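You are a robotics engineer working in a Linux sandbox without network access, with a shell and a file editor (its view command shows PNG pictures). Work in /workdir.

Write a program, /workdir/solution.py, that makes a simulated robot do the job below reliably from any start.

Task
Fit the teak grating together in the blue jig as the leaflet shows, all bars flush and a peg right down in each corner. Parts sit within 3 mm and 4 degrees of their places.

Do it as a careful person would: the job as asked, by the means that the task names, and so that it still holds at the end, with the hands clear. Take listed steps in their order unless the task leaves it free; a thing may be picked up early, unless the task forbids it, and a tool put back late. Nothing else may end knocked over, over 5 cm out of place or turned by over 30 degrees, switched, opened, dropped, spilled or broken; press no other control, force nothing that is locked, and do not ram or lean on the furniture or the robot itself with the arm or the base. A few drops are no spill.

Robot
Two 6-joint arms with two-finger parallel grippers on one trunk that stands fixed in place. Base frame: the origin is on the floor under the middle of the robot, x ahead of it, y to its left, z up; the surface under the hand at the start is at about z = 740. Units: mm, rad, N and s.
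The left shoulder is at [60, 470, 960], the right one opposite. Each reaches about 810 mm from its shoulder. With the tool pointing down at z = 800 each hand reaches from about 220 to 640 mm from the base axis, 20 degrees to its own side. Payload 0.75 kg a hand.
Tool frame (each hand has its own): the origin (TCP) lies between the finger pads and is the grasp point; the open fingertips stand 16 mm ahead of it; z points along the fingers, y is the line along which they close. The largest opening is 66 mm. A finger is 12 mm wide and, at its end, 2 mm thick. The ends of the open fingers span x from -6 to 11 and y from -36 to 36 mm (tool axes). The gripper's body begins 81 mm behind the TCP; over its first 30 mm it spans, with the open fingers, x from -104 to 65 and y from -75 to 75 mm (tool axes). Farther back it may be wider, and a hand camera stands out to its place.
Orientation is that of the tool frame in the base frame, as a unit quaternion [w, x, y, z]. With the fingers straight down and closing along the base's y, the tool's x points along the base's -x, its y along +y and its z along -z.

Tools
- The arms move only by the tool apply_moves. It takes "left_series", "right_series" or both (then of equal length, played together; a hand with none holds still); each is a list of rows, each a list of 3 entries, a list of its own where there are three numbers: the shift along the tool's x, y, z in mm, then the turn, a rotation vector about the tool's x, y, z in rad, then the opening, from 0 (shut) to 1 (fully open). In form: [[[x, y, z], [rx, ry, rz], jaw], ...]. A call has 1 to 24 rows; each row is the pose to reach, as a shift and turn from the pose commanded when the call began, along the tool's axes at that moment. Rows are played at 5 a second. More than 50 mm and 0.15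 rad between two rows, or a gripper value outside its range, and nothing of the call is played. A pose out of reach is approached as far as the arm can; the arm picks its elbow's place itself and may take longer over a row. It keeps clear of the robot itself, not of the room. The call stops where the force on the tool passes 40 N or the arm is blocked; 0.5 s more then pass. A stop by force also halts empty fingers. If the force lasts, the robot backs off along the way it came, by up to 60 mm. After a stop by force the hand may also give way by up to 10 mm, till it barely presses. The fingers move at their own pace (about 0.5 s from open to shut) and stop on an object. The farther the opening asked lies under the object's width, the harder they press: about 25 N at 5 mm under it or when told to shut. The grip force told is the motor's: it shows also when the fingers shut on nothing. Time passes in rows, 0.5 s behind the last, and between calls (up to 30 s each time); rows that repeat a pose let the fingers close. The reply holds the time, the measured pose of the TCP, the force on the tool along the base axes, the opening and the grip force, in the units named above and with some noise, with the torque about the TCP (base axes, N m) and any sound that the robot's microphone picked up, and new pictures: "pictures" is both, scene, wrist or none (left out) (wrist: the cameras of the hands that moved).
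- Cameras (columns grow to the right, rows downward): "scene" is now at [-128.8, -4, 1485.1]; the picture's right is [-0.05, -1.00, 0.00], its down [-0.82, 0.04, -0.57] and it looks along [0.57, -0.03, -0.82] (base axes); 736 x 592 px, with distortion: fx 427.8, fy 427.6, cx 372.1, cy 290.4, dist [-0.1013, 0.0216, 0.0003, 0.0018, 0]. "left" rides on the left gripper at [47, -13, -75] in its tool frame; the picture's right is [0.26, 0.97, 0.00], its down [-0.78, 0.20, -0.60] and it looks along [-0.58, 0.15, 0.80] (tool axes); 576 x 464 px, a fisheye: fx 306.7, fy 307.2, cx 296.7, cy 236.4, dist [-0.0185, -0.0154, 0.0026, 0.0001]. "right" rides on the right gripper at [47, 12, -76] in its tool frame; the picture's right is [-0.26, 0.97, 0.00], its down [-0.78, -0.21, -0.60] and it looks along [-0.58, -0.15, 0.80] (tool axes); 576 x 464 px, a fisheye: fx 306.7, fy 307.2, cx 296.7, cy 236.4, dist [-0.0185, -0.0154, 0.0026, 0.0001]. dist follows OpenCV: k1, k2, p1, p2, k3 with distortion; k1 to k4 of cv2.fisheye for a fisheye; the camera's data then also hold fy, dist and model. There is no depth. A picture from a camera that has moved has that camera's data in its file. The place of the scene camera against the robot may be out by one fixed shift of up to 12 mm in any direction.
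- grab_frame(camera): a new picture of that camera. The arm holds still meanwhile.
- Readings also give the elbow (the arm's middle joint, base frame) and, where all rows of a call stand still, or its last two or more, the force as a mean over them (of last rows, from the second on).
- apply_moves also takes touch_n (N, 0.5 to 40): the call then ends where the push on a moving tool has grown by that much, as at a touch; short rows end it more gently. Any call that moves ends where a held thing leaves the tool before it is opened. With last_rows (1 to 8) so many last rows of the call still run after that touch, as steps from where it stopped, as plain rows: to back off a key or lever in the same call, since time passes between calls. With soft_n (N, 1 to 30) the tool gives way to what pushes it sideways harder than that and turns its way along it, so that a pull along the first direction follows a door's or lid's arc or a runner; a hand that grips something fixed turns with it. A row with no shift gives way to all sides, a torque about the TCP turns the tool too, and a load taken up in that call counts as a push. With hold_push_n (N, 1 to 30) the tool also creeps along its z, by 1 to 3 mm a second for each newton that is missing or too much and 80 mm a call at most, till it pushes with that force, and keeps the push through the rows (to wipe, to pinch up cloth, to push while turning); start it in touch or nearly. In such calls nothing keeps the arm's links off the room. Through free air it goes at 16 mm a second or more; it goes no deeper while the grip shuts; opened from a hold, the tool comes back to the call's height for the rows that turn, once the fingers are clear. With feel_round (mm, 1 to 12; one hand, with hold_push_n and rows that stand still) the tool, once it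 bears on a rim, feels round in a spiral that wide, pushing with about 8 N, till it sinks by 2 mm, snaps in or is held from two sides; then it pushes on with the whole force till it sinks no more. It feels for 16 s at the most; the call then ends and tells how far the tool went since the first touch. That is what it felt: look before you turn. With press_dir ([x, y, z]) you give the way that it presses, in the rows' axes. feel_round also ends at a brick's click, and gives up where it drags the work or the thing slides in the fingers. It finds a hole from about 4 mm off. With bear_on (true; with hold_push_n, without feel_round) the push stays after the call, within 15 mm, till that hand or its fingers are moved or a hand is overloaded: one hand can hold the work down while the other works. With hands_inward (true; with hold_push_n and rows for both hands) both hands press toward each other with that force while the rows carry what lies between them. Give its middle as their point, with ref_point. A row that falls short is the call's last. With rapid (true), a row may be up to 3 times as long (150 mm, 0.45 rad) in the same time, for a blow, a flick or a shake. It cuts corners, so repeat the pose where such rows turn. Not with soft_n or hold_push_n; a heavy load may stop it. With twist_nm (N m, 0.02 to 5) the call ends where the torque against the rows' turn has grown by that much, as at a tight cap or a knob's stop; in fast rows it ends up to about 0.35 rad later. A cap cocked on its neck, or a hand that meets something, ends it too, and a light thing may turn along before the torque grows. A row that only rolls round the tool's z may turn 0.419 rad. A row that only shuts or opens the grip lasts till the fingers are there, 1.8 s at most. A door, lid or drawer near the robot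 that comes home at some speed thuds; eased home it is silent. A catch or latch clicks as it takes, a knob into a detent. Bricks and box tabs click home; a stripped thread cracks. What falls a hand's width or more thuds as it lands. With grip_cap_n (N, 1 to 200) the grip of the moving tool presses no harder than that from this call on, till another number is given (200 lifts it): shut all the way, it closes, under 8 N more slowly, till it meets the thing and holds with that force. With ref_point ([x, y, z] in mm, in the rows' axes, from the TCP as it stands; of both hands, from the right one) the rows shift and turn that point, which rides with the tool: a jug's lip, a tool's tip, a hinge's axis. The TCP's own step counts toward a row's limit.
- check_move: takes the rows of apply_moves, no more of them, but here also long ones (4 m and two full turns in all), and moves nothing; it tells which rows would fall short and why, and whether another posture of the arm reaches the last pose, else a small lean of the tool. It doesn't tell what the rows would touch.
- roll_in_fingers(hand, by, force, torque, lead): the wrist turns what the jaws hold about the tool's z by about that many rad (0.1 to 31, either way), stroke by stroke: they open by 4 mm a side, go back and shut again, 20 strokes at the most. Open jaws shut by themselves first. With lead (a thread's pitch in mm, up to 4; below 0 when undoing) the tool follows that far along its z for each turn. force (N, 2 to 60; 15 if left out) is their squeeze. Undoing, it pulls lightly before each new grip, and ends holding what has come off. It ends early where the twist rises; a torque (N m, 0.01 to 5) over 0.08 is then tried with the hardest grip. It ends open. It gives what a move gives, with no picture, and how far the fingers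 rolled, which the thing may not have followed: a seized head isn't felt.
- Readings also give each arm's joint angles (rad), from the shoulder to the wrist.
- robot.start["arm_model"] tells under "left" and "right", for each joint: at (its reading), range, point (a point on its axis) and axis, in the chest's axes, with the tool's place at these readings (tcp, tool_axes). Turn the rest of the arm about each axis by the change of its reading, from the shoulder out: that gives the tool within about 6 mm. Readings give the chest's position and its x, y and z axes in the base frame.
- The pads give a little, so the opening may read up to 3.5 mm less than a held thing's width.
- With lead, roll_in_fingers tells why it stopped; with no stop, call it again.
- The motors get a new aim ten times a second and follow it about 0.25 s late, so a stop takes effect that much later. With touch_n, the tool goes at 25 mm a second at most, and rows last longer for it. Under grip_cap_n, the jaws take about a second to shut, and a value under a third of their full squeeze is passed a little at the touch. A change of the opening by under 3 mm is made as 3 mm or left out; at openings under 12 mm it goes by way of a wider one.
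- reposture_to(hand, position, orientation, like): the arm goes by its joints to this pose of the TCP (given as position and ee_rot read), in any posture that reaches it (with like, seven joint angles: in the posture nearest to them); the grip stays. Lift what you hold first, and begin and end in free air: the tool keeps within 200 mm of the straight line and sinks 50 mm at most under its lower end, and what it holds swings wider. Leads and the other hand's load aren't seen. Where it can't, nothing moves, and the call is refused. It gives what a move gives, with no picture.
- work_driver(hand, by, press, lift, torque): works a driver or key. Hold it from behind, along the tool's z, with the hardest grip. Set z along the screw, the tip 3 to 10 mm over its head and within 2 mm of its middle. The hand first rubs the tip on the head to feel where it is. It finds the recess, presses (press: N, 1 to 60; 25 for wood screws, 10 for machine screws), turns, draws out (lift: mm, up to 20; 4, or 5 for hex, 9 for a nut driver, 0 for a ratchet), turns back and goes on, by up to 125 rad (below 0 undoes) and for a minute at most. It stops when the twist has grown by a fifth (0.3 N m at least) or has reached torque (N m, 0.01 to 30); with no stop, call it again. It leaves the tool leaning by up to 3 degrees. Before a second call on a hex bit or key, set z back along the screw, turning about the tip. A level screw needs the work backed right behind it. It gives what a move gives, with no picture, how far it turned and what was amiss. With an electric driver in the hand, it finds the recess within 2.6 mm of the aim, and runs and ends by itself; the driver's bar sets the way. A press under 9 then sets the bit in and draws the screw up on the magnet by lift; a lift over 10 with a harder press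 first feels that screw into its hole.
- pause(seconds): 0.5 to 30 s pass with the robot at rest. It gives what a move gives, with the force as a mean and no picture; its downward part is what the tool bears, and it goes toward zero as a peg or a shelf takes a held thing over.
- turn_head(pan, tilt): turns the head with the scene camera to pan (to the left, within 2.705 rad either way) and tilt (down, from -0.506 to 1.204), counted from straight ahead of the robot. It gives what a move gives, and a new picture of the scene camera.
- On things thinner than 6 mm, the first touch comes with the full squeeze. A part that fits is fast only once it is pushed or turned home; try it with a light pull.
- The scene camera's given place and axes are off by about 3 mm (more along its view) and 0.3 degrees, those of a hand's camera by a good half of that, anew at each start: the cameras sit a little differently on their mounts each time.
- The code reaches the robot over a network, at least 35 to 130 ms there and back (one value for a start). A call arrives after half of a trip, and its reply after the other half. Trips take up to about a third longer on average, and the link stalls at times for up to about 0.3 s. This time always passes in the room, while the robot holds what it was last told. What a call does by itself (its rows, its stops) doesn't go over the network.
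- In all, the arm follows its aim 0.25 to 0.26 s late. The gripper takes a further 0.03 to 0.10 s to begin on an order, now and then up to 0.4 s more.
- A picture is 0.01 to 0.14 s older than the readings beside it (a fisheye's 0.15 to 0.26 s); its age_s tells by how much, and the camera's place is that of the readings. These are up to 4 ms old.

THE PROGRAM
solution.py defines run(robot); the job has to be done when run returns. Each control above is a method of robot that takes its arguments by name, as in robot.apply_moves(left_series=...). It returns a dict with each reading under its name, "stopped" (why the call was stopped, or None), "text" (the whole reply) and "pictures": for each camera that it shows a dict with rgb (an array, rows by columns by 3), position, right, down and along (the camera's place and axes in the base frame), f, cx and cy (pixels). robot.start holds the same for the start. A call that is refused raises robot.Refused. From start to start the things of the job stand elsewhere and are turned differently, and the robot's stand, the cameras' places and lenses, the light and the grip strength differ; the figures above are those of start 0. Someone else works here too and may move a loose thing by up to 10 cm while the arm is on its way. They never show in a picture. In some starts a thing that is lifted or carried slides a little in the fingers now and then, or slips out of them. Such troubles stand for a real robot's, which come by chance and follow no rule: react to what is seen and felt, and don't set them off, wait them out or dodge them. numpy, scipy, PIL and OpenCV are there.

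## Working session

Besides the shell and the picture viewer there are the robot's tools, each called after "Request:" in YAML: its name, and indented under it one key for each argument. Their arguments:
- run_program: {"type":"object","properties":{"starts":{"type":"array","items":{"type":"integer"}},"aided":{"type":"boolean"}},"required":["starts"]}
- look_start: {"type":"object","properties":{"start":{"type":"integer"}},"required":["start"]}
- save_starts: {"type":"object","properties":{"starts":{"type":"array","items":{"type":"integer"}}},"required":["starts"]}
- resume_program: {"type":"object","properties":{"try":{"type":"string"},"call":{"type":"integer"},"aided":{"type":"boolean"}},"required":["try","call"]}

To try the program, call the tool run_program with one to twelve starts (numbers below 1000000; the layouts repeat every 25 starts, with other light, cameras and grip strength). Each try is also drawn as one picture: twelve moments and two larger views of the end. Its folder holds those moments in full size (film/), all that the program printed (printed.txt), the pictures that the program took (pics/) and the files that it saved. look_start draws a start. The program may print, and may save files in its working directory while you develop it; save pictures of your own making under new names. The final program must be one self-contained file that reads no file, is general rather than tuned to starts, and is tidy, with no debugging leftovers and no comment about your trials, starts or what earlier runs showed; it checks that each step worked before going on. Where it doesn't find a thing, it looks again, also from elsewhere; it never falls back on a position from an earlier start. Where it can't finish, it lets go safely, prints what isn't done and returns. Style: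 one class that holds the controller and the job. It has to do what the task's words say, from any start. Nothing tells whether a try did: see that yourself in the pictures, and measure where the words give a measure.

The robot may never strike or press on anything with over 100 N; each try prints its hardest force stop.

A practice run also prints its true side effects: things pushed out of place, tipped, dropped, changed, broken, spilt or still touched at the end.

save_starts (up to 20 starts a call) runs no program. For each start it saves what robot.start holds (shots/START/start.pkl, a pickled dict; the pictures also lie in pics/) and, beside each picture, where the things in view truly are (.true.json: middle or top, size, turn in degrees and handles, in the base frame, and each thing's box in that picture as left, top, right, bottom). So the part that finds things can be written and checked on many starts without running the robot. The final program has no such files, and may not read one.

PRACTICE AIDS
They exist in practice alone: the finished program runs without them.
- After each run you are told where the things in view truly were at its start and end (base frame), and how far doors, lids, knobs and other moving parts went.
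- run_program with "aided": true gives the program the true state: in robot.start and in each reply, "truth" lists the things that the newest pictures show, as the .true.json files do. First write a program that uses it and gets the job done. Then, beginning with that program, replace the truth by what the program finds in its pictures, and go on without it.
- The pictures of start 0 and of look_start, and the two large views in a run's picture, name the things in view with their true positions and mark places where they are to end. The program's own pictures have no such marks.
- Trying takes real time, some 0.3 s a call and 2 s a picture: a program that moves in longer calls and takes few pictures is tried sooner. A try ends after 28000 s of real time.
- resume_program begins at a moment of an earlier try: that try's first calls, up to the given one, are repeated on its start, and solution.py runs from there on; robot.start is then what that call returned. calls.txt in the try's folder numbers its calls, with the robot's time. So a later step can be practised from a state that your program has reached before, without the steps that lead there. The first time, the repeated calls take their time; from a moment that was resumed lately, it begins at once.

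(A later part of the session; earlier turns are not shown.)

```bash
cd /workdir && cat src/d_zgrips.py src/e_arm.py
```

```text
# ---------------------------------------------------------------------------- grips

TIP = shift(3.5, 0, FINGER_TIP)
LEANS = [0.0] + [s * lean for lean in (0.18, 0.34, 0.45, 0.54, 0.62) for s in (1, -1)]


def grip(hand, width, play, cost, leans=(0.0,)):
    """hand: the fingertips' pose in the part. play: the open fingers' room on either side."""
    return Record(pose=hand @ inverse(TIP), width=width, opening=width + 2 * play, cost=cost, leans=leans)


def grips_for(kind):
    """The ways to hold a part; pitching the hand gains reach."""
    length, width, height = MODELS[kind].half
    if kind == "peg":
        grips = [grip(shift(z=height - 9) @ hand_down(0, pitch), 2 * width, 7, 3 * abs(pitch - 0.2))
                 for pitch in (0.2, 0.35, 0.5, 0.65, 0.78)]
        grips.append(grip(shift(z=height - 9) @ hand_down(0, -0.78), 2 * width, 7, 3))
        return grips + [grip(shift(x=2.5) @ hand_down(0, np.pi / 2), 2 * width, 7, 2)]
    grips = [grip(shift(4 * np.sin(pitch) - offset, 0, 0.5) @ hand_down(0, pitch), 2 * width, 6,
                  cost + 2 * pitch, LEANS)
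             for offset, cost in ([(100, 0.3), (50, 0), (0, 0.5)] if length > 100 else [(50, 0), (0, 1.5)])
             for pitch in (0.05, 0.25, 0.45, 0.62, 0.75)]
    if length > 100:
        grips += [grip(shift(offset, 3 * np.sin(pitch), 2 + 5 * np.sin(pitch)) @ hand_down(np.pi / 2, pitch),
                       31.2, 4.5, 2 + abs(offset) / 100 + 2 * pitch)
                  for offset in (-100, -50, 0, 50, 100) for pitch in (0.2, 0.45, 0.65, 0.8)]
    return grips


def leaning(hold, lean):
    """The tool's pose in a bar that it takes with the hand leant over sideways.

    The lower finger reaches well down the bar's side; the jaws then roll the bar into line.
    """
    pivot = shift(0, np.sign(lean) * -hold.width / 2, 0)
    return shift(z=-min(12 * abs(lean), 4.5)) @ pivot @ turn(0, lean) @ inverse(pivot) @ hold.pose


def likenesses(kind):
    """The turns that leave a part looking the same."""
    if kind != "peg":
        return [np.eye(4), turn(2, np.pi)]
    return [turn(0, flip) @ turn(2, spin) for flip in (0, np.pi) for spin in np.arange(24) * np.pi / 12]


def ends(kind):
    """The points of a part that decide whether it goes into its place."""
    length, _, height = MODELS[kind].half
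    if kind == "peg":
        return np.array([[0, 0, -height]])
    return np.array([[15 - length, 0, 0], [length - 15, 0, 0]])


# ---------------------------------------------------------------------------- the job

POSE_SPREAD = np.array([0.7, 0.7, 0.7, 0.003, 0.003, 0.003])
COARSE, MEDIUM, FINE = (24, 16, 10, 6, 4, 3), (12, 8, 5, 3, 3), (6, 4, 3)
# How far above its place a part first meets what guides it.
ENGAGEMENT = {"long frame rail": 8, "long bearer": 8, "short frame rail": 10, "cross slat": 10, "peg": 20}
FREE_FALL = 5.0  # a peg is let go this far above its seat
# Offsets, away from the shoulder and across that, for one attempt after another to seat a part.
SEARCH_STEPS = ((0, 0), (-0.7, 0), (1.2, 0), (-1.8, 0), (0, 1.8), (0, -1.8), (2.5, 0), (-3, 0))
# How far a held part can lie from its intended grip: shift and turn in the tool frame.
GRIP_SPREAD = np.array([3, 0.4, 3, 0.008, 0.05, 0.008])
JAW_PLAY = np.array([40, 0.6, 25, 0.02, 0.8, 0.02])
# Views of the jig and the pegs: aim ahead of and aside from the jig, yaw, pitch, height.
SURVEY = ((-40, 0, 0, 0.05, 150), (-110, 150, 0.8, -0.25, 150), (0, 60, 0.7, 0.3, 85),
          (-40, 0, -0.8, 0.3, 85), (-160, 50, -0.7, -0.3, 140))


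class GratingJob:
    """The arms' controller and the job."""

    def __init__(self, robot):
        self.robot = robot
        self.arms = [Record(name=name, side=side, jaw=FULL_OPENING, command=None, held=None,
                            lag=np.zeros((2, 6)), mount=from_twist(CAMERA_MOUNT[name]),
                            errors=np.zeros(len(CALIBRATION_SPREAD)), sightings=[],
                            covariance=np.diag(CALIBRATION_SPREAD ** 2), correction=np.eye(4))
                     for name, side in (("left", 1), ("right", -1))]
        self.jig = None
        self.loose, self.fitted, self.vacated, self.fixtures = [], [], [], []
        self.read(robot.start)

    # ------------------------------------------------------------------------ moving

    def read(self, reply):
        self.reply = reply
        for arm in self.arms:
            w, x, y, z = reply[arm.name + "_ee_rot"]
            pose = shift(*reply[arm.name + "_position"])
            pose[:3, :3] = Rotation.from_quat([x, y, z, w]).as_matrix()
            arm.q, arm.opening = backward(arm.side, pose), reply[arm.name + "_width"]

    @staticmethod
    def tool(arm, q=None):
        """Where the tool truly is, or would be at the readings q."""
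        return arm.correction @ true_forward(arm.side, arm.q if q is None else q, arm.errors)

    @staticmethod
    def joints_for(arm, pose):
        return true_backward(arm.side, inverse(arm.correction) @ pose, arm.errors)

    def reset_command(self, arm):
        """Makes the commanded pose known again, just where the arm stands."""
        arm.command = np.clip(arm.q + resting_lag(arm.q), JOINT_LOW, JOINT_HIGH)
        pose = forward(arm.side, arm.command)
        x, y, z, w = Rotation.from_matrix(pose[:3, :3]).as_quat().tolist()
        self.read(self.robot.reposture_to(hand=arm.name, position=pose[:3, 3].tolist(),
                                          orientation=[w, x, y, z],
                                          like=self.reply[arm.name + "_joint angles"]))

    def play(self, arm, commands, picture=False):
        """Commands the joints through these angles; False if the robot stopped the move."""
        rows, last = [], arm.command
        for command in (np.clip(q, JOINT_LOW, JOINT_HIGH) for q in commands):
            probe = difference(forward(arm.side, last + (command - last) / 10), forward(arm.side, last))
            count = int(max(np.linalg.norm(probe[:3]) / 4.0, np.linalg.norm(probe[3:]) / 0.012,
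                            abs(command - last).max() / 0.16)) + 1
            rows += list(np.linspace(last, command, count + 1)[1:])
            last = command
        rows += [last] * (3 if picture else 1)
        while rows:
            batch, rows = rows[:24], rows[24:]
            origin = inverse(forward(arm.side, arm.command))
            twists = [to_twist(origin @ forward(arm.side, q)).tolist() for q in batch]
            series = [[twist[:3], twist[3:], arm.jaw / FULL_OPENING] for twist in twists]
            self.read(self.robot.apply_moves(**{arm.name + "_series": series},
                                             pictures="wrist" if picture and not rows else "none"))
            arm.command = batch[-1]
            if self.reply["stopped"]:
                self.reset_command(arm)
            if arm.held:
                arm.held.pose = self.tool(arm) @ arm.grip
                if arm.opening < arm.hold.width - 5:
                    arm.held = None
                    raise RuntimeError("it slipped out of the fingers")
            if self.reply["stopped"]:
                return False
        return True

    def follow(self, arm, path, learn=True, **how):
        """Takes the joints' readings along the path, leading each joint by its friction."""
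        commands, here = [], arm.q
        for q in path:
            moving, rising = abs(q - here) > 0.001, (q > here).astype(int)
            lag = np.where(moving, (friction_lag(q) + arm.lag)[rising, range(6)], resting_lag(q))
            if not commands and abs(here + lag - arm.command).max() > 0.015:
                commands.append(here + lag)
            commands.append(np.where(moving, q, here) + lag)
            here = np.where(moving, q, here)
        done = self.play(arm, commands, **how)
        short = np.clip(here - arm.q, -0.008, 0.008)
        arm.lag[rising[moving], moving] += 0.4 * learn * short[moving]
        return done

    def move(self, arm, *poses, **how):
        arm.lag[:] = 0
        return self.follow(arm, [self.joints_for(arm, pose) for pose in poses], **how)

    def obstacles(self, without=None):
        return self.fixtures + boxes_of(item for item in self.scene() if item is not without)

    def travel(self, arm, goal, **how):
        """Moves through free air, by the flattest route that keeps hand and load clear."""
        arm.correction = np.eye(4)
        start, boxes = self.tool(arm), self.obstacles(arm.held)
        points = np.r_[finger_points(arm.opening), HAND_BODY]
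        if arm.held:
            points = np.r_[points, carry(arm.grip, cage(-arm.held.model.half, arm.held.model.half, 15))]
        wanted = min(18, *(gaps(carry(pose, points), boxes).min() - 4 for pose in (start, goal)))
        best, most = None, -np.inf
        for rise, retreat in ((0, 0), (25, 0), (25, 50), (60, 30), (25, 110), (70, 110), (40, 180),
                              (120, 60), (120, 180)):
            poses = route(arm.side, start, goal, rise, retreat)
            room = min(gaps(carry(pose, points), boxes).min() for pose in poses)
            room += 1000 * min(0, *(slack(self.joints_for(arm, pose)) + 0.02 for pose in poses))
            if room > most:
                best, most = poses, room
            if room >= wanted:
                break
        if most < min(0, wanted):
            raise RuntimeError("there is no free way for the arm")
        if not self.move(arm, *best, **how):
            raise RuntimeError("the arm was stopped on its way")

    def park(self, arm):
        pose = shift(300, 480 * arm.side, 1020) @ hand_down(0)
        if np.linalg.norm(self.tool(arm)[:3, 3] - pose[:3, 3]) > 50:
            self.travel(arm, pose)

    # ------------------------------------------------------------------------ seeing

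    def scene(self):
        return ([self.jig] if self.jig else []) + self.fitted + self.loose

    def hand_view(self, arm):
        """A picture from the arm at rest, posed by the arm's readings."""
        if arm.name not in self.reply.get("pictures", {}):
            self.play(arm, [], picture=True)
        view = make_view(self.reply["pictures"][arm.name])
        view.pose = self.tool(arm) @ arm.mount
        return view

    @staticmethod
    def camera_model(arm, q):
        return lambda errors: true_forward(arm.side, q, errors) @ arm.mount

    def camera_freedom(self, arm, view):
        """How far the camera may lie from where the calibration has it."""
        slope = jacobian(self.camera_model(arm, arm.q), arm.errors)
        return freedom(view, slope @ arm.covariance @ slope.T + np.diag(POSE_SPREAD ** 2),
                       shift(*view.pose[:3, 3]))

    def calibrate(self, arm):
        """Fits the arm's errors to all its sightings of the jig."""
        for _ in range(3):
            normal = np.diag(CALIBRATION_SPREAD ** -2)
            pull = -normal @ arm.errors
            for q, pose, weight in arm.sightings:
                camera = self.camera_model(arm, q)
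                slope = jacobian(camera, arm.errors)
                normal = normal + slope.T @ weight @ slope
                pull = pull + slope.T @ weight @ difference(pose, camera(arm.errors))
            arm.covariance = np.linalg.inv(normal)
            arm.errors = arm.errors + arm.covariance @ pull

    def sight_jig(self, arm):
        """Finds the camera's pose from the jig and adds that to the calibration."""
        view = self.hand_view(arm)
        guess = view.pose
        for tilt in ((0, 0), (0.08, 0), (-0.08, 0), (0, 0.08), (0, -0.08)):
            view.pose = guess @ from_twist([0, 0, 0, *tilt, 0])
            reaches = (10, 6, 4, 3) if len(arm.sightings) > 2 else (30, 24, 16, 12, 8, 5, 3, 3)
            information = fit(view, self.scene(), [self.jig], [self.camera_freedom(arm, view)], reaches)
            if self.jig.met > 80 and agreement(self.jig) > 0.6:
                spread = np.linalg.inv(information + 1e-6 * np.eye(6)) + np.diag(POSE_SPREAD ** 2)
                arm.sightings.append((arm.q, view.pose, np.linalg.inv(spread)))
                self.calibrate(arm)
                return view
        return None

    def viewpoint(self, arm, target, yaw, pitch, height):
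        """A tool pose in reach whose camera looks at the target; yaw counts from the arm's line."""
        outward = unit((target - shoulder(arm.side)) * [1, 1, 0])
        pose = hand_down(heading(outward) + yaw, pitch)
        camera = pose @ arm.mount
        pose[:3, 3] = target - camera[:3, 3] + (height + camera[2, 3]) * camera[:3, 2] / camera[2, 2]
        for _ in range(40):
            if slack(self.joints_for(arm, pose)) > 0.1:
                break
            pose[:3, 3] -= 10 * outward
        return pose
```

```bash
cd /workdir && cat src/f_job.py
```

```text
    def overview(self):
        """The scene camera's picture with both arms out of the way."""
        for arm in self.arms:
            self.park(arm)
        return make_view(self.robot.grab_frame(camera="scene")["pictures"]["scene"])

    def survey(self):
        """Finds the jig and the bars from above, calibrates both arms and finds the pegs."""
        for arm in self.arms:
            arm.mount, _ = fit_mount(self.robot.start["pictures"][arm.name], arm.mount, arm.opening)
            self.reset_command(arm)
        view = self.overview()
        self.jig = find_jig(view)
        self.fixtures = [find_leaflet(view, self.jig)]
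        self.loose = find_bars(view, [kind for kind, _ in leaflet_steps() if kind != "peg"], [self.jig])
        views = []
        for arm in self.arms:
            for ahead, aside, yaw, pitch, height in SURVEY:
                target = self.jig.pose[:3, 3] + [ahead, aside * arm.side, 0]
                self.travel(arm, self.viewpoint(arm, target, yaw * arm.side, pitch, height), picture=True)
                views.append(self.sight_jig(arm))
            self.park(arm)
        self.loose += find_pegs([view for view in views if view], self.scene())[:4]

    def measure_load(self, arm, view, reaches):
        """Finds how the part lies between the jaws, whose faces it must be flat against."""
        part, tool, results = arm.held, self.tool(arm), []
        for slide, pivot in [(0, 0)] + list(product((0, -9, 9), (0, -0.07, 0.07, -0.15, 0.15, -0.3, 0.3))):
            part.pose = tool @ TIP @ shift(x=slide) @ turn(1, pivot) @ inverse(TIP) @ arm.grip
            free = freedom(part, GRIP_SPREAD * (0.25 if arm.measured and not results else 1), tool @ TIP)
            fit(view, self.scene(), [part], [free], COARSE if results else reaches)
            results.append((agreement(part) - 0.1 * bool(results), part.pose, part.met, part.in_sight))
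            if results[-1][0] > 0.7 or part.in_sight < 12 and len(results) == 1:
                break
        _, part.pose, part.met, part.in_sight = max(results, key=lambda result: result[0])
        moved = to_twist(inverse(TIP) @ inverse(tool) @ part.pose @ inverse(arm.nominal) @ TIP)
        arm.grip = TIP @ from_twist(np.clip(moved, -JAW_PLAY, JAW_PLAY)) @ inverse(TIP) @ arm.nominal
        arm.measured = agreement(part) > 0.7

    def look(self, arm, reaches=COARSE):
        """Updates the hand's pose, its load and the loose parts near it from one picture."""
        view = self.hand_view(arm)
        if arm.held:
            self.measure_load(arm, view, reaches)
        near = [item for item in self.scene() if item is not arm.held and
                np.linalg.norm(item.pose[:3, 3] - view.pose[:3, 3])
                < 200 + np.linalg.norm(item.model.slabs[0, 0])]
        loose = [item for item in near if any(item is part for part in self.loose)]
        calibrated, best = self.camera_model(arm, arm.q)(arm.errors), None
        poses = [item.pose for item in loose]
        for start, steps in ((view.pose, reaches), (calibrated, COARSE), (calibrated, MEDIUM), (view.pose, FINE)):
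            view.pose = start
            for item, pose in zip(loose, poses):
                item.pose = pose
            if arm.held:
                arm.held.pose = start @ inverse(arm.mount) @ arm.grip
            fit(view, self.scene(), near, [self.camera_freedom(arm, view)]
                + [resting(item, 6, 0.05) for item in loose], steps)
            share = sum(item.met for item in near) / (1 + sum(item.in_sight for item in near))
            if not best or share > best[0]:
                best = share, view.pose, [dict(vars(item)) for item in near]
            if share > 0.7:
                break
        share, view.pose, states = best
        for item, state in zip(near, states):
            vars(item).update(state)
        for item, pose in zip(loose, poses):
            if agreement(item) < 0.45:
                item.pose = pose
        if share > 0.4:
            arm.correction = view.pose @ inverse(calibrated)
        view.pose = self.tool(arm) @ arm.mount
        if arm.held:
            arm.held.pose = self.tool(arm) @ arm.grip
        return view

    def nearer_arm(self, point):
        """The arm on the point's side, with the other one out of its way."""
        arm, other = self.arms if point[1] > 0 else self.arms[::-1]
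        self.park(other)
        return arm

    def search(self, kind, around):
        """Looks for missing parts of a kind, first round the place where one was last."""
        if kind != "peg":
            view = self.overview()
            self.loose += find_bars(view, [kind] * self.missing(kind), self.scene())
            return
        arm, views = self.nearer_arm(around), []
        for yaw, pitch in ((0, 0.1), (0.9, 0.25), (-0.9, 0.25)):
            target = np.r_[around[:2], TABLE]
            self.travel(arm, self.viewpoint(arm, target, yaw, pitch, 160), picture=True)
            views.append(self.look(arm))
        self.loose += find_pegs(views, self.scene())[:self.missing(kind)]

    def missing(self, kind):
        """How many parts of the kind are neither fitted nor known to lie somewhere."""
        return ([step for step, _ in leaflet_steps()].count(kind)
                - [part.kind for part in self.fitted + self.loose].count(kind))

    # ------------------------------------------------------------------------ planning

    def strain(self, arm, pose, opening, boxes):
        """A cost for putting the tool there; infinite if it is out of reach or would collide."""
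        if pose[2, 2] > -0.5:
            return np.inf
        q = true_backward(arm.side, pose, arm.errors)
        room = slack(q)
        if room > 0.02:
            room = min(room, slack(true_backward(arm.side, shift(z=40) @ pose, arm.errors)))
        if room < 0.02:
            return np.inf
        fingers = gaps(carry(pose, finger_points(opening)), boxes).min()
        if fingers < 0.6:
            return np.inf
        body = gaps(carry(pose, HAND_BODY), boxes).min()
        if body < 6:
            return np.inf
        shortfalls = 1 - np.array([room / 0.12, q[4] / 0.55, fingers / 4, body / 15])
        return np.maximum(shortfalls, 0) @ [4, 10, 2.5, 3] + 0.3 * abs(q[5])

    def approach(self, arm, hold, part, pose, leans=(0.0,), opening=None):
        """The easiest use of a grip on the part if it lay at that pose, or at one like it."""
        boxes = self.obstacles(part) + boxes_of([thing(part.kind, pose)])
        best = Record(cost=np.inf)
        for lean in leans:
            if 16 * abs(lean) >= best.cost or abs(lean) * hold.width > 14:
                break
            for like in likenesses(part.kind):
                tool = like @ leaning(hold, lean)
                if abs((pose @ like)[2, 1]) < 0.2:
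                    cost = 16 * abs(lean) + self.strain(arm, pose @ tool, opening or hold.opening, boxes)
                    if cost < best.cost:
                        best = Record(cost=cost, like=like, tool=tool)
        return best

    def resting_places(self, part):
        """Free places where the part can be set down for another grip or the other hand."""
        if part.kind == "peg":
            spots = [self.jig.pose @ shift(x, 168, PLATE + PEG_LENGTH / 2) for x in (0, 50, -50)]
            for bar in self.vacated[::2]:
                x, y = bar.pose[:2, 3]
                outward = heading(bar.pose[:3, 3] - shoulder(np.sign(y)))
                spots.append(shift(x, y, TABLE + PEG_RADIUS) @ turn(2, outward) @ turn(1, np.pi / 2))
        else:
            level = PLATE + BAR_HEIGHT / 2
            spots = ([shift(0, y, level + 8) for y in (50, 0)] if part.kind.startswith("long") else
                     [shift(x, 81, level + BAR_HEIGHT) for x in (0, 40, -40)])
            spots = [self.jig.pose @ spot for spot in spots]
            spots += [bar.pose for bar in self.vacated if bar.model.half[0] == part.model.half[0]]
        others = boxes_of(item for item in self.loose if item is not part)
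        surface = cage(-part.model.half, part.model.half, 10)
        return [spot for spot in spots if gaps(carry(spot, surface), others, -np.inf).min() > 8]

    @staticmethod
    def present_hold(arm):
        return Record(**{**vars(arm.hold), "pose": inverse(arm.grip)})

    def plan(self, part, place, arm=None):
        """The first leg of the cheapest way to the part's place, maybe by resting places.

        With an arm given, that leg uses the grip in which this arm now holds the part.
        """
        holds = [(hand, hold) for hand in self.arms for hold in grips_for(part.kind)]
        if arm:
            holds.append((arm, self.present_hold(arm)))
        effort = np.array([hold.cost for _, hold in holds])
        if arm:
            taking = np.r_[np.full(len(holds) - 1, np.inf), 0]
        else:
            taking = effort + [self.approach(*option, part, part.pose, option[1].leans).cost for option in holds]

        def costs(pose, snug=False):
            return np.array([self.approach(hand, hold, part, pose, opening=snug and hold.width + 5).cost
                             for hand, hold in holds])
        goals = [shift(z=FREE_FALL * (part.kind == "peg")) @ place]
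        there, onward = [costs(goals[0], snug=True)], [0.0]
        if 8 < (taking + there[0]).min() and np.isfinite(taking.min()):
            goals += self.resting_places(part)
            there += [costs(goal) for goal in goals[1:]]
            legs = np.array([[(effort + a + b).min() + 4 for b in there] for a in there])
            onward = np.r_[0, legs[1:, 0]]
            onward = np.minimum(onward, (legs + onward).min(1))
        total = taking + np.array(there) + np.array(onward)[:, None]
        goal, option = np.unravel_index(total.argmin(), total.shape)
        return Record(cost=total.min(), part=part, arm=holds[option][0], hold=holds[option][1],
                      goal=goals[goal], final=goal == 0)

    # ------------------------------------------------------------------------ handling

    def set_jaw(self, arm, opening, **how):
        arm.jaw = opening
        self.play(arm, [arm.command], **how)

    def glide(self, arm, goal, **how):
        """Moves along a straight line."""
        start = self.tool(arm)
        twist = to_twist(inverse(start) @ goal)
        steps = int(np.linalg.norm(twist[:3]) / 14) + 1
        return self.follow(arm, [self.joints_for(arm, start @ from_twist(twist * (k + 1) / steps))
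                                 for k in range(steps)], **how)

    def miss(self, arm, goal, points):
        """How far the points (tool frame) would miss sideways if the shoulder now lowered them."""
        wanted, q = carry(goal, points), arm.q.copy()
        lever = np.linalg.norm((wanted.mean(0) - shoulder(arm.side))[:2])
        for _ in range(3):
            error = carry(self.tool(arm, q), points) - wanted
            q[1] += error[:, 2].mean() / lever
        return np.linalg.norm(error * [1, 1, 0.3], axis=1).max()

    def aim(self, arm, goal, points, height, tolerance, tries):
        """Sets the arm so that the shoulder alone will lower the tool by height to the goal."""
        target = self.joints_for(arm, goal)
        lever = np.linalg.norm((goal[:3, 3] - shoulder(arm.side))[:2])
        target[1] -= height / lever
        for _ in range(tries):
            above = (carry(self.tool(arm), points) - carry(goal, points))[:, 2].mean()
            if 1 < above < height + 4 and self.miss(arm, goal, points) < tolerance:
                return
            level = abs(arm.q[1] - target[1]) * lever < 0.55 * height
            self.follow(arm, [np.where([0, level, 0, 0, 0, 0], arm.q, target)], picture=True)

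    def lower(self, arm, depth):
        """Lowers the tool by the shoulder alone."""
        lever = np.linalg.norm((self.tool(arm)[:3, 3] - shoulder(arm.side))[:2])
        command = arm.q + resting_lag(arm.q)
        command[1] = arm.q[1] + friction_lag(arm.q)[1, 1] + arm.lag[1, 1] + depth / lever
        self.play(arm, np.linspace(arm.command, command, 3)[1:])

    def push(self, arm, depth, **how):
        """Presses down; the soft arm turns a command slanted toward its shoulder into an upright force."""
        tool = self.tool(arm)
        inward = unit((shoulder(arm.side) - tool[:3, 3]) * [1, 1, 0])
        self.glide(arm, shift(*depth * (0.4 * inward - [0, 0, 1])) @ tool, learn=False, **how)

    def take(self, plan):
        """Picks the part up and measures how it sits in the hand."""
        arm, part, hold = plan.arm, plan.part, plan.hold
        way, tips = self.approach(arm, hold, part, part.pose, hold.leans), TIP[None, :3, 3]
        arm.jaw = FULL_OPENING
        self.travel(arm, shift(z=50) @ part.pose @ way.tool, picture=True)
        self.look(arm)
        self.check_seen(part)
        arm.jaw = hold.opening
        self.glide(arm, shift(z=20) @ part.pose @ way.tool, picture=True)
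        self.look(arm, FINE)
        self.check_seen(part)
        goal = part.pose @ way.tool
        self.aim(arm, shift(z=9) @ goal, tips, 7, 1.5, 4)
        self.glide(arm, shift(z=1) @ goal)
        for _ in range(3):
            error = difference(self.tool(arm) @ TIP, goal @ TIP)
            if np.linalg.norm(error[:2]) < 2 and error[2] < 1.2:
                break
            self.follow(arm, [np.where([0, error[2] < 1.2, 0, 0, 0, 0], arm.q, self.joints_for(arm, goal))])
        self.set_jaw(arm, 0)
        if abs(arm.opening - hold.width) > 3.5:
            raise RuntimeError("the fingers did not shut on it")
        part.pose = part.pose @ way.like
        found = to_twist(inverse(TIP) @ inverse(self.tool(arm)) @ part.pose @ hold.pose @ TIP)
        arm.held, arm.hold, arm.origin, arm.nominal = part, hold, part.pose, inverse(hold.pose)
        arm.measured = False
        arm.grip = TIP @ from_twist(found * [1, 0, 1, 0, 1, 0]) @ inverse(TIP) @ arm.nominal
        self.glide(arm, shift(z=40) @ self.tool(arm), picture=True)
        self.look(arm)

    def check_seen(self, part):
        if agreement(part) < 0.45:
            raise RuntimeError("it is not where it was")

    def seat(self, arm, place, depth, offset):
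        """One attempt to lower the held part by depth into its place; how high it then stands."""
        part = arm.held

        def goal():
            return shift(*offset, depth) @ place @ inverse(arm.grip)

        def points():
            return carry(arm.grip, ends(part.kind))

        def heights():
            return (carry(self.tool(arm), points()) - carry(place, ends(part.kind)))[:, 2]
        self.aim(arm, shift(z=7) @ goal(), points(), 5, 2.0, 2)
        for _ in range(3):
            self.look(arm, MEDIUM)
            self.aim(arm, goal(), points(), 4.5, 1.0, 4)
            if self.miss(arm, goal(), points()) < 1.2:
                break
        self.note("aimed", arm, place)
        self.lower(arm, heights().mean() - depth + 3)
        self.note("lower", arm, place)
        if depth and heights().max() > depth - 3:
            self.push(arm, 5 if part.kind == "peg" else 8, picture=True)
            self.note("push ", arm, place)
        if depth and heights().mean() < depth - 2:
            sideways = (self.tool(arm) @ arm.grip - place)[:2, 3] / 2
            self.glide(arm, shift(*sideways, 0 if part.kind == "peg" else -5) @ place @ inverse(arm.grip),
                       learn=False, picture=True)
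            self.note("glide", arm, place)
        arm.measured = False
        self.look(arm, MEDIUM)
        self.note("down ", arm, place)
        self.reset_command(arm)
        return heights().max()

    def put(self, arm, goal, depth):
        """Steers the held part to the goal, which guides it for the last depth, and lets go."""
        part = arm.held
        for opening in (arm.hold.opening, arm.hold.width + 5):
            way = self.approach(arm, self.present_hold(arm), part, goal, opening=opening)
            if np.isfinite(way.cost):
                goal = goal @ way.like
                break
        outward = unit((goal[:3, 3] - shoulder(arm.side))[:2])
        self.travel(arm, shift(z=depth + 25) @ goal @ inverse(arm.grip), picture=True)
        arm.measured = False
        self.look(arm)
        for out, aside in SEARCH_STEPS:
            offset = out * outward + aside * outward[::-1] * [-1, 1]
            if self.seat(arm, goal, depth, offset) < max(depth - 4, 4):
                break
            self.glide(arm, shift(z=depth + 14) @ goal @ inverse(arm.grip), picture=True)
        else:
            raise RuntimeError("it would not go in")
        arm.held = None
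        self.set_jaw(arm, opening)
        part.pose = goal
        self.withdraw(arm)

    def withdraw(self, arm):
        self.glide(arm, shift(z=20) @ self.tool(arm))
        arm.jaw = FULL_OPENING
        self.glide(arm, shift(z=25) @ self.tool(arm), picture=True)

    def note(self, *args):
        pass

    # ------------------------------------------------------------------------ the steps

    def bring(self, plan, place):
        """Carries out one leg of a plan; True if the part then sits in its place."""
        arm, part = plan.arm, plan.part
        self.park(self.arms[arm is self.arms[0]])
        self.take(plan)
        if part.kind != "peg" and arm.origin[2, 3] < TABLE + 11:
            self.vacated.append(thing(part.kind, arm.origin))
        plan = self.plan(part, place, arm)
        if not np.isfinite(plan.cost):
            raise RuntimeError("it sits badly in the hand")
        fall = FREE_FALL * (part.kind == "peg" and plan.final)
        self.put(arm, plan.goal, (ENGAGEMENT[part.kind] - fall) * plan.final)
        seat = part.pose = shift(z=-fall) @ part.pose
        self.look(arm, MEDIUM)
        self.note("left ", arm, seat, part)
        self.check_seen(part)
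        if plan.final:
            part.pose = seat
        return plan.final

    def recover(self, part):
        """Frees the hands and finds the part again."""
        for arm in self.arms:
            if arm.held:
                self.put(arm, arm.origin, 0)
                return
            if self.tool(arm)[2, 3] < TABLE + 90:
                self.set_jaw(arm, max(arm.opening + 8, 24) if arm.opening < 55 else FULL_OPENING)
                self.withdraw(arm)
        self.loose = [other for other in self.loose if other is not part]
        self.search(part.kind, part.pose[:3, 3])

    def install(self, kind, place):
        """Fits a part of the kind into that place; False if that could not be done."""
        for _ in range(8):
            plans = [self.plan(part, place) for part in self.loose if part.kind == kind]
            plan = min(plans, key=lambda option: option.cost, default=None)
            if not plan or not np.isfinite(plan.cost):
                return False
            try:
                if self.bring(plan, place):
                    self.loose = [part for part in self.loose if part is not plan.part]
                    self.fitted.append(plan.part)
                    return True
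            except RuntimeError as trouble:
                print(f"{kind}: {trouble}; looking again")
                self.recover(plan.part)
        return False

    def run(self):
        self.survey()
        for kind, place in leaflet_steps():
            if not self.install(kind, self.jig.pose @ place):
                print("Not done:", kind)
                break
        for arm in self.arms:
            self.park(arm)


def run(robot):
    GratingJob(robot).run()
```

```bash
cd /workdir && cat devlib.py devrun.py build.py lay.py t11.py mont.py && ls runs/019_start0 runs/019_start1 && cat runs/019_start0/log.txt
```

```text
import pickle
np.set_printoptions(linewidth=200,suppress=True,precision=1)
LOG=open('log.txt','w')
def log(*a): print(*a,file=LOG,flush=True)
def tw(t): return np.r_[t[:3],np.degrees(t[3:])]
def overlay(view,scene,items,name=None):
    im=cv2.resize(view.rgb[...,::-1].astype(np.uint8),None,fx=1.5,fy=1.5,interpolation=cv2.INTER_CUBIC)
    for it in items:
        c=outline(view,scene,it,4)
        if c is None: continue
        seek_edges(view,c,3); off=((c.seen-c.pixel)*c.normal).sum(1)
        for u,o,k in zip(c.pixel,off,c.found):
            cv2.circle(im,tuple((((u+.5)*1.5-.5)*16).astype(int).tolist()),16,(0,255,0) if k and abs(o)<.8 else (0,255,255) if k else (0,0,255),-1,cv2.LINE_AA,4)
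    im=cv2.rotate(im,cv2.ROTATE_180) if view.fisheye else im
    if name: cv2.putText(im,name,(5,20),0,.7,(0,255,255),2); cv2.imwrite(name+'.jpg',im)
    return im
MOVES=[];READS=[]
class Dev(GratingJob):
    n=0; stops=0; troubles=0; calls=0; phase=''; cur=None; ms=[]
    def read(s,reply):
        s.calls+=1; super().read(reply)
        s.stops+=bool(reply['stopped'])
        if s.stops>5: raise SystemExit
        if reply['stopped']: log('   !!STOP',reply['stopped'],reply['time_s'],'call',s.calls-1)
        extra=[l for l in reply['text'].split('\n') if l and not l.startswith(('left_','right_','chest','head','time','left joints','right joints'))]
        if extra and s.calls>1: log('   text',extra)
    def follow(s,arm,path,**k):
        q0=arm.q; r=super().follow(arm,path,**k); MOVES.append((arm.name,q0,path[-2] if len(path)>1 else q0,path[-1],arm.command,arm.q,len(path),s.phase,arm.held is not None)); return r
    def look(s,arm,*a,**k):
        c0=s.tool(arm); g0=arm.held and arm.grip; v=super().look(arm,*a,**k); s.n+=1; name=f'l{s.n:03d}'
        overlay(v,s.scene(),[i for i in s.scene() if np.linalg.norm(i.pose[:3,3]-v.pose[:3,3])<380],name)
        p=s.cur.part if s.cur else None
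        log('     ',name,f"t{s.reply['time_s']:.0f}",'cam',tw(difference(s.tool(arm),c0)),f'jig {s.jig.met}/{s.jig.in_sight}',p and f'part {p.met}/{p.in_sight}',tw(to_twist(inverse(TIP)@arm.grip@inverse(g0)@TIP)) if arm.held else '',s.truth(p) if p else '')
        return v
    def truth(s,p):
        T=[t for t in s.reply.get('truth',[]) if p.kind in t['name']]
        if not T: return ''
        t=min(T,key=lambda t:np.linalg.norm(t['centre']-p.pose[:3,3])); return f"T{t['centre']} {t['yaw']} {t['tilt']}"
    def aim(s,arm,goal,points,height,tol,*a):
        s.phase='aim'; s.ms=[]; super().aim(arm,goal,points,height,tol,*a); s.phase=''; s.miss(arm,goal,points)
        log('      aim',tol,np.array(s.ms),'h',round((carry(s.tool(arm),points)-carry(goal,points))[:,2].mean(),1))
    def miss(s,*a):
        m=super().miss(*a); s.ms.append(m); return m
    def take(s,plan):
        s.cur=plan; h=plan.hold.pose@TIP; w=s.approach(plan.arm,plan.hold,plan.part,plan.part.pose,plan.hold.leans)
        log('TAKE',plan.part.kind,plan.part.pose[:3,3],plan.arm.name,'final' if plan.final else 'STAGE','cost',round(plan.cost,1),'at',h[:3,3],'pitch',round(np.arctan2(h[0,2]+h[1,2],-h[2,2]),2),'w',plan.hold.width,'lean',round((plan.part.pose@w.tool)[2,1],2),'call',s.calls-1,f"t{s.reply['time_s']:.0f}")
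        super().take(plan); log('  took opening',plan.arm.opening,tw(to_twist(inverse(TIP)@plan.arm.grip@plan.hold.pose@TIP)))
    def recover(s,part):
        s.troubles+=1
        if s.troubles>4: raise SystemExit
        log('RECOVER',part.kind,part.pose[:3,3],'call',s.calls-1); super().recover(part); log('  loose',[(p.kind,p.pose[:3,3].round()) for p in s.loose if p.kind==part.kind])
    def note(s,tag,a,place,part=None):
        pose=s.tool(a)@a.grip if a.held else part.pose; e=ends((a.held or part).kind); o=unit((place[:3,3]-shoulder(a.side))*[1,1,0]); B=np.array([o,[-o[1],o[0],0],[0,0,1]])
        log('   ',tag,((carry(pose,e)-carry(place,e))@B.T).ravel(),'F',(B@s.reply[a.name+'_force']).round())
def run(robot):
    J=Dev(robot)
    try: J.run()
    except SystemExit: print('gave up')
    finally: pickle.dump(MOVES,open('moves.pkl','wb'))
import sys,glob
core=''.join(open(f).read() for f in sorted(glob.glob('src/[a-z]_*.py')))
open('core.py','w').write(core)
open('solution.py','w').write(core+''.join('\n\n'+open(f).read() for f in sys.argv[1:]))
import json,glob,sys
def layout(s):
    T={}
    for f in glob.glob(f'shots/{s}/pics/*.true.json'):
        for t in json.load(open(f))['things']: T[(t['name'],tuple(t['centre']))]=t
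    return [t for k,t in sorted(T.items())]
if __name__=='__main__':
  for s in range(12):
    print(s,'; '.join(f"{''.join(w[0] for w in t['name'].split())} {t['centre'][0]:.0f},{t['centre'][1]:.0f}"+(f"/{t['yaw']:.0f}" if 'peg' not in t['name'] or t['tilt'] else '')+('L' if t['tilt'] else '') for t in layout(s)))
from core import *
import pickle,time,sys
from lay import layout
np.set_printoptions(linewidth=200,suppress=True,precision=1)
for s in map(int,sys.argv[1:]):
    D=pickle.load(open(f'runs/009_start{s}/data.pkl','rb')); v=make_view(D['scene'])
    J=GratingJob(Record(start=D['start'])); J.jig=thing('jig',D['jig']); J.fixtures=[find_leaflet(v,J.jig)]
    for a,b in zip(J.arms,D['arms']): a.errors=b.errors.copy(); a.errors[6:9]*=[1.8,1.35,1]
    J.loose=[thing(k,p) for k,p in pickle.load(open(f'/tmp/loose{s}.pkl','rb'))]
    t=time.time(); out=[]
    for kind,place in leaflet_steps():
        place=J.jig.pose@place; o=''
        for k in range(4):
            plan=min([J.plan(p,place) for p in J.loose if p.kind==kind],key=lambda p:p.cost)
            if not np.isfinite(plan.cost): o+='FAIL'; break
            h=plan.hold.pose@TIP; lean=(plan.part.pose@J.approach(plan.arm,plan.hold,plan.part,plan.part.pose,plan.hold.leans).tool)[2,1]
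            o+=f"{plan.arm.name[0].upper()}{'t' if plan.hold.width==31.2 else ''}{abs(h[0,3]):.0f}/{np.arctan2(h[0,2]+h[1,2],-h[2,2]):.2f}"+(f"l{abs(lean):.2f}" if abs(lean)>.05 else '')+f"({plan.cost:.0f})"
            if kind!='peg' and plan.part.pose[2,3]<751: J.vacated.append(thing(kind,plan.part.pose))
            plan.part.pose=plan.goal
            if plan.final: break
            o+='>'
        plan.part.pose=place; J.loose=[p for p in J.loose if p is not plan.part]; J.fitted.append(plan.part); out.append(o)
    print(s,J.jig.pose[:2,3].round(),f'{time.time()-t:.0f}s',' '.join(out[:4]),'|',' '.join(out[4:10]),'|',' '.join(out[10:]),flush=True)
import sys,cv2,numpy as np
def mont(files,out,cols=2,scale=1.0,rot=False):
    ims=[]
    for f in files:
        im=cv2.imread(f) if isinstance(f,str) else f
        if rot: im=cv2.rotate(im,cv2.ROTATE_180)
        im=cv2.resize(im,None,fx=scale,fy=scale,interpolation=cv2.INTER_CUBIC)
        if isinstance(f,str): cv2.putText(im,f.split('/')[-1],(5,18),0,0.55,(0,255,255),1)
        ims.append(im)
    h=max(i.shape[0] for i in ims); w=max(i.shape[1] for i in ims)
    ims=[cv2.copyMakeBorder(i,0,h-i.shape[0],0,w-i.shape[1],0) for i in ims]
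    while len(ims)%cols: ims.append(np.zeros_like(ims[0]))
    cv2.imwrite(out,np.vstack([np.hstack(ims[i:i+cols]) for i in range(0,len(ims),cols)]))
if __name__=='__main__':
    mont(sys.argv[5:],sys.argv[1],int(sys.argv[2]),float(sys.argv[3]),int(sys.argv[4]))
runs/019_start0:
calls.txt
film
film.png
l001.jpg
l002.jpg
l003.jpg
l004.jpg
l005.jpg
l006.jpg
l007.jpg
l008.jpg
l009.jpg
l010.jpg
l011.jpg
l012.jpg
l013.jpg
l014.jpg
l015.jpg
l016.jpg
l017.jpg
l018.jpg
l019.jpg
l020.jpg
l021.jpg
l022.jpg
l023.jpg
l024.jpg
l025.jpg
l026.jpg
l027.jpg
l028.jpg
l029.jpg
l030.jpg
l031.jpg
l032.jpg
l033.jpg
l034.jpg
log.txt
moves.pkl
pics
printed.txt
solution.py

runs/019_start1:
calls.txt
film
film.png
l001.jpg
l002.jpg
l003.jpg
l004.jpg
l005.jpg
l006.jpg
l007.jpg
l008.jpg
l009.jpg
l010.jpg
l011.jpg
l012.jpg
l013.jpg
l014.jpg
l015.jpg
l016.jpg
l017.jpg
l018.jpg
l019.jpg
l020.jpg
l021.jpg
l022.jpg
l023.jpg
l024.jpg
l025.jpg
l026.jpg
l027.jpg
l028.jpg
l029.jpg
l030.jpg
l031.jpg
l032.jpg
l033.jpg
l034.jpg
l035.jpg
l036.jpg
l037.jpg
l038.jpg
l039.jpg
l040.jpg
l041.jpg
l042.jpg
l043.jpg
l044.jpg
l045.jpg
l046.jpg
l047.jpg
l048.jpg
l049.jpg
l050.jpg
l051.jpg
l052.jpg
l053.jpg
l054.jpg
l055.jpg
l056.jpg
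l057.jpg
l058.jpg
l059.jpg
l060.jpg
l061.jpg
l062.jpg
l063.jpg
l064.jpg
l065.jpg
l066.jpg
l067.jpg
l068.jpg
l069.jpg
l070.jpg
l071.jpg
l072.jpg
l073.jpg
l074.jpg
l075.jpg
l076.jpg
l077.jpg
l078.jpg
l079.jpg
l080.jpg
l081.jpg
l082.jpg
l083.jpg
l084.jpg
l085.jpg
l086.jpg
l087.jpg
l088.jpg
l089.jpg
l090.jpg
l091.jpg
l092.jpg
l093.jpg
l094.jpg
l095.jpg
l096.jpg
l097.jpg
l098.jpg
l099.jpg
l100.jpg
l101.jpg
l102.jpg
l103.jpg
l104.jpg
l105.jpg
l106.jpg
l107.jpg
l108.jpg
l109.jpg
l110.jpg
l111.jpg
l112.jpg
l113.jpg
l114.jpg
l115.jpg
l116.jpg
l117.jpg
l118.jpg
l119.jpg
l120.jpg
l121.jpg
l122.jpg
l123.jpg
l124.jpg
l125.jpg
l126.jpg
l127.jpg
l128.jpg
l129.jpg
l130.jpg
log.txt
moves.pkl
pics
printed.txt
solution.py
TAKE long frame rail [544.8 465.8 750. ] left STAGE cost 9.8 at [-99.8   0.    0.5] pitch 0.05 w 30.0 lean 0.0 call 18 t67
      l001 t75 cam [-0.9  0.6 -1.1  0.1  0.1 -0. ] jig 505/512 part 406/453  
      l002 t77 cam [ 0.2  0.   0.2  0.1 -0.1 -0. ] jig 505/512 part 444/464  
      aim 1.5 [1. 1.] h 6.6
      l003 t83 cam [-0.2 -0.1  0.1 -0.  -0.  -0. ] jig 505/512 part 432/441 [ 0.1  0.   0.7  0.2 -0.3  0.4] 
  took opening 29.4 [ 0.6  0.   0.5  0.2 -0.3  0.4]
      l004 t90 cam [ 1.  -0.8 -0.2 -0.  -0.1 -0.1] jig 571/599 part 415/434 [-0.3 -0.  -0.1  0.1  0.  -0. ] 
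      aim 2.0 [0.4] h 1.8
      l005 t93 cam [-0.  -0.  -0.3  0.1 -0.   0.1] jig 546/592 part 401/407 [ 0.1 -0.  -0.1  0.   0.   0. ] 
      aim 1.0 [2.  0.9 0.9] h 5.9
    aimed [1.5 0.7 5.3 1.8 1.1 6.6] F [9. 1. 0.]
    lower [-1.   1.4 -1.  -0.7  1.7 -2.6] F [-8. -1.  5.]
      l006 t97 cam [-0.1  0.1  0.2 -0.1  0.1 -0. ] jig 541/564 part 411/423 [ 0.7 -0.  -0.1  0.  -0.4 -0. ] 
    down  [-1.6  1.7 -0.9 -1.3  2.1 -0.6] F [-8. -1.  4.]
      l007 t103 cam [ 0.   0.1  0.3 -0.   0.1 -0.1] jig 658/674 part 426/447  
    left  [-1.8  1.6  0.  -1.4  2.2 -0. ] F [-1. -0. -5.]
TAKE long frame rail [467.  -55.3 770. ] right final cost 5.1 at [-47.3   0.    0.5] pitch 0.75 w 30.0 lean -0.0 call 35 t109
      l008 t116 cam [ 0.  -0.7  0.5 -0.1 -0.1 -0.1] jig 349/355 part 214/223  
      l009 t118 cam [-0.  -0.1 -0.4  0.2 -0.1  0.1] jig 207/219 part 346/378  
      aim 1.5 [3.7 1.1 1.1] h 6.2
      l010 t126 cam [-0.2 -0.4 -0.2  0.1  0.  -0.1] jig 216/221 part 243/289 [-0.6 -0.  -0.2 -0.1 -0.2  0.1] 
  took opening 29.4 [ 0.6  0.  -0.8 -0.1 -0.4  0.1]
      l011 t130 cam [ 0.5  0.6  0.7  0.   0.1 -0.1] jig 64/70 part 236/262 [ 0.   0.   0.  -0.1  0.1  0. ] 
      aim 2.0 [2.3 1.4] h -0.3
      l012 t133 cam [-0.5 -0.2 -0.6 -0.1  0.1  0. ] jig 29/40 part 228/260 [ 0.  0.  0. -0.  0. -0.] 
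      aim 1.0 [3.4 1.4 1.  1. ] h 5.2
    aimed [ 1.8 -0.9 12.9  0.6  0.  13.5] F [ 4. -0. -2.]
    lower [-0.1 -1.3  7.1 -1.9  0.1  7.1] F [-3.  1.  4.]
    push  [-0.7 -1.   4.5 -3.4  1.   7.6] F [11. -3.  2.]
      l013 t139 cam [0. 0. 0. 0. 0. 0.] jig 18/57 part 206/237 [ 0.1  0.   0.1 -0.2  2.3  0.1] 
    down  [-0.7 -1.   7.9 -3.4  0.9  0.3] F [11. -3.  2.]
      aim 2.0 [2.5 2.  2. ] h 1.5
      l014 t143 cam [ 0.  -0.2 -0.2 -0.  -0.  -0. ] jig 45/53 part 210/238 [-0.   0.  -0.   0.  -0.1  0. ] 
      aim 1.0 [4.  1.7 1.2 1.4 1.4] h 6.0
      l015 t149 cam [ 0.3  0.   0.  -0.  -0.  -0. ] jig 33/43 part 197/225 [ 0.  -0.   0.  -0.   0.1  0. ] 
      aim 1.0 [1.  1.  0.4 0.4] h 6.4
    aimed [ 1.  -0.6 13.9  1.3 -0.9 14.9] F [10. -2. -2.]
    lower [-2.1  0.5  4.5 -2.6  0.8  3.8] F [-3. -0.  5.]
    glide [-0.8  1.2 -0.9 -1.5  1.7  0.2] F [-23.   4.   9.]
      l016 t156 cam [0. 0. 0. 0. 0. 0.] jig 21/77 part 188/245 [-0.1  0.  -0.   0.1  0.5  0.1] 
    down  [-0.9  1.3 -0.1 -1.2  1.5 -1.2] F [-23.   4.   9.]
      l017 t162 cam [ 2.1 -0.8  0.6  0.1 -0.2 -0.1] jig 208/223 part 345/356  
    left  [ 0.9  0.1  0.   1.1 -0.  -0. ] F [18. -5. -7.]
TAKE long frame rail [568.8 223.  750. ] left final cost 1.9 at [-49.    0.    0.5] pitch 0.25 w 30.0 lean 0.0 call 69 t169
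      l018 t173 cam [-0.9  0.  -0.1  0.1  0.  -0. ] jig 178/182 part 369/375  
      l019 t175 cam [-0.1 -0.4  0.1 -0.   0.   0. ] jig 120/124 part 415/422  
      aim 1.5 [0.7 0.7] h 9.1
      l020 t182 cam [-0.4  0.6  0.4  0.1  0.  -0. ] jig 165/170 part 383/410 [-0.2 -0.   0.1  0.2 -0.2 -0.1] 
  took opening 29.4 [ 0.4 -0.   0.3  0.2  0.1 -0.1]
      l021 t188 cam [ 0.2 -0.1  0.1 -0.1 -0.   0. ] jig 262/270 part 359/389 [ 0.  -0.  -0.1  0.1  0.  -0. ] 
      aim 2.0 [1.3 1.3] h 3.9
      l022 t190 cam [ 0.1 -0.1  0.2 -0.1  0.  -0. ] jig 261/264 part 359/396 [ 0.1 -0.  -0.1  0.   0.   0. ] 
      aim 1.0 [1.4 1.6 0.6] h 2.7
    aimed [ 0.8 -0.5 10.2  0.9 -0.3 11.2] F [ 2. -0. -1.]
    lower [-0.8 -0.8  4.3 -0.8 -0.7  3.4] F [-17.  -2.   2.]
    glide [ 0.2 -0.5 -0.6  0.2 -0.4 -0.6] F [ 0.  2. 10.]
      l023 t198 cam [ 0.  -0.   0.1  0.1  0.   0. ] jig 283/287 part 357/392 [-0.  -0.1 -0.4  0.   0.   0.1] 
    down  [ 0.2 -0.4 -0.   0.1 -0.6 -0.5] F [ 0.  2. 10.]
      l024 t204 cam [ 0.2 -0.  -0.3  0.1  0.   0. ] jig 442/450 part 344/403  
    left  [ 0.3 -0.3  0.   0.1 -0.5 -0. ] F [ 2.  0. -6.]
TAKE long bearer [621.2 353.3 750. ] left final cost 7.4 at [-100.     1.3    4.2] pitch 0.45 w 31.2 lean -0.0 call 87 t204
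      l025 t215 cam [ 1.  -0.3  2.   0.2 -0.2 -0. ] jig 0/0 part 225/258  
      l026 t217 cam [-0.6  0.1 -0.2  0.   0.3  0. ] jig 0/0 part 217/260  
      aim 1.5 [0.2 0.2] h 6.9
   !!STOP stopped in row 7 (left hand): the held thing left the tool; the commanded pose is now the measured one 224.5 call 95
   text ['stopped in row 7 (left hand): the held thing left the tool; the commanded pose is now the measured one']
RECOVER long bearer [617.8 354.5 785. ] call 96
  loose [('long bearer', array([364., 258., 750.])), ('long bearer', array([624., 339., 750.]))]
TAKE long bearer [623.6 339.1 750. ] left final cost 7.4 at [-100.     1.3    4.2] pitch 0.45 w 31.2 lean -0.0 call 101 t236
      l027 t247 cam [-0.1  0.1  0.9 -0.   0.   0. ] jig 0/0 part 124/258  
      l028 t249 cam [ 0.8 -0.6  1.6  0.1 -0.  -0. ] jig 0/0 part 117/259  
RECOVER long bearer [623.1 336.  750. ] call 104
  loose [('long bearer', array([364., 257., 750.])), ('long bearer', array([624., 339., 750.]))]
TAKE long bearer [623.6 339.1 750. ] left final cost 7.4 at [-100.     1.3    4.2] pitch 0.45 w 31.2 lean -0.0 call 109 t261
      l029 t274 cam [-0.1  0.   1.3  0.   0.   0. ] jig 0/0 part 123/257  
      l030 t276 cam [ 1.1 -0.7  1.2  0.1 -0.1 -0. ] jig 0/0 part 120/262  
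RECOVER long bearer [623.1 336.  750. ] call 112
  loose [('long bearer', array([363., 257., 750.])), ('long bearer', array([624., 339., 750.]))]
TAKE long bearer [623.6 339.2 750. ] left final cost 7.4 at [-100.     1.3    4.2] pitch 0.45 w 31.2 lean -0.0 call 117 t287
      l031 t299 cam [-0.1  0.   0.9 -0.  -0.   0. ] jig 0/0 part 125/257  
      l032 t301 cam [ 1.2 -0.6  1.9  0.2 -0.1 -0. ] jig 0/0 part 117/258  
RECOVER long bearer [624.3 336.6 750. ] call 120
  loose [('long bearer', array([363., 258., 750.])), ('long bearer', array([624., 339., 750.]))]
TAKE long bearer [623.6 339.1 750. ] left final cost 7.4 at [-100.     1.3    4.2] pitch 0.45 w 31.2 lean -0.0 call 125 t313
      l033 t324 cam [-0.   0.1  1.1  0.   0.   0. ] jig 0/0 part 129/262  
      l034 t326 cam [ 0.9 -0.6  1.4  0.1 -0.  -0. ] jig 0/0 part 116/259  
```

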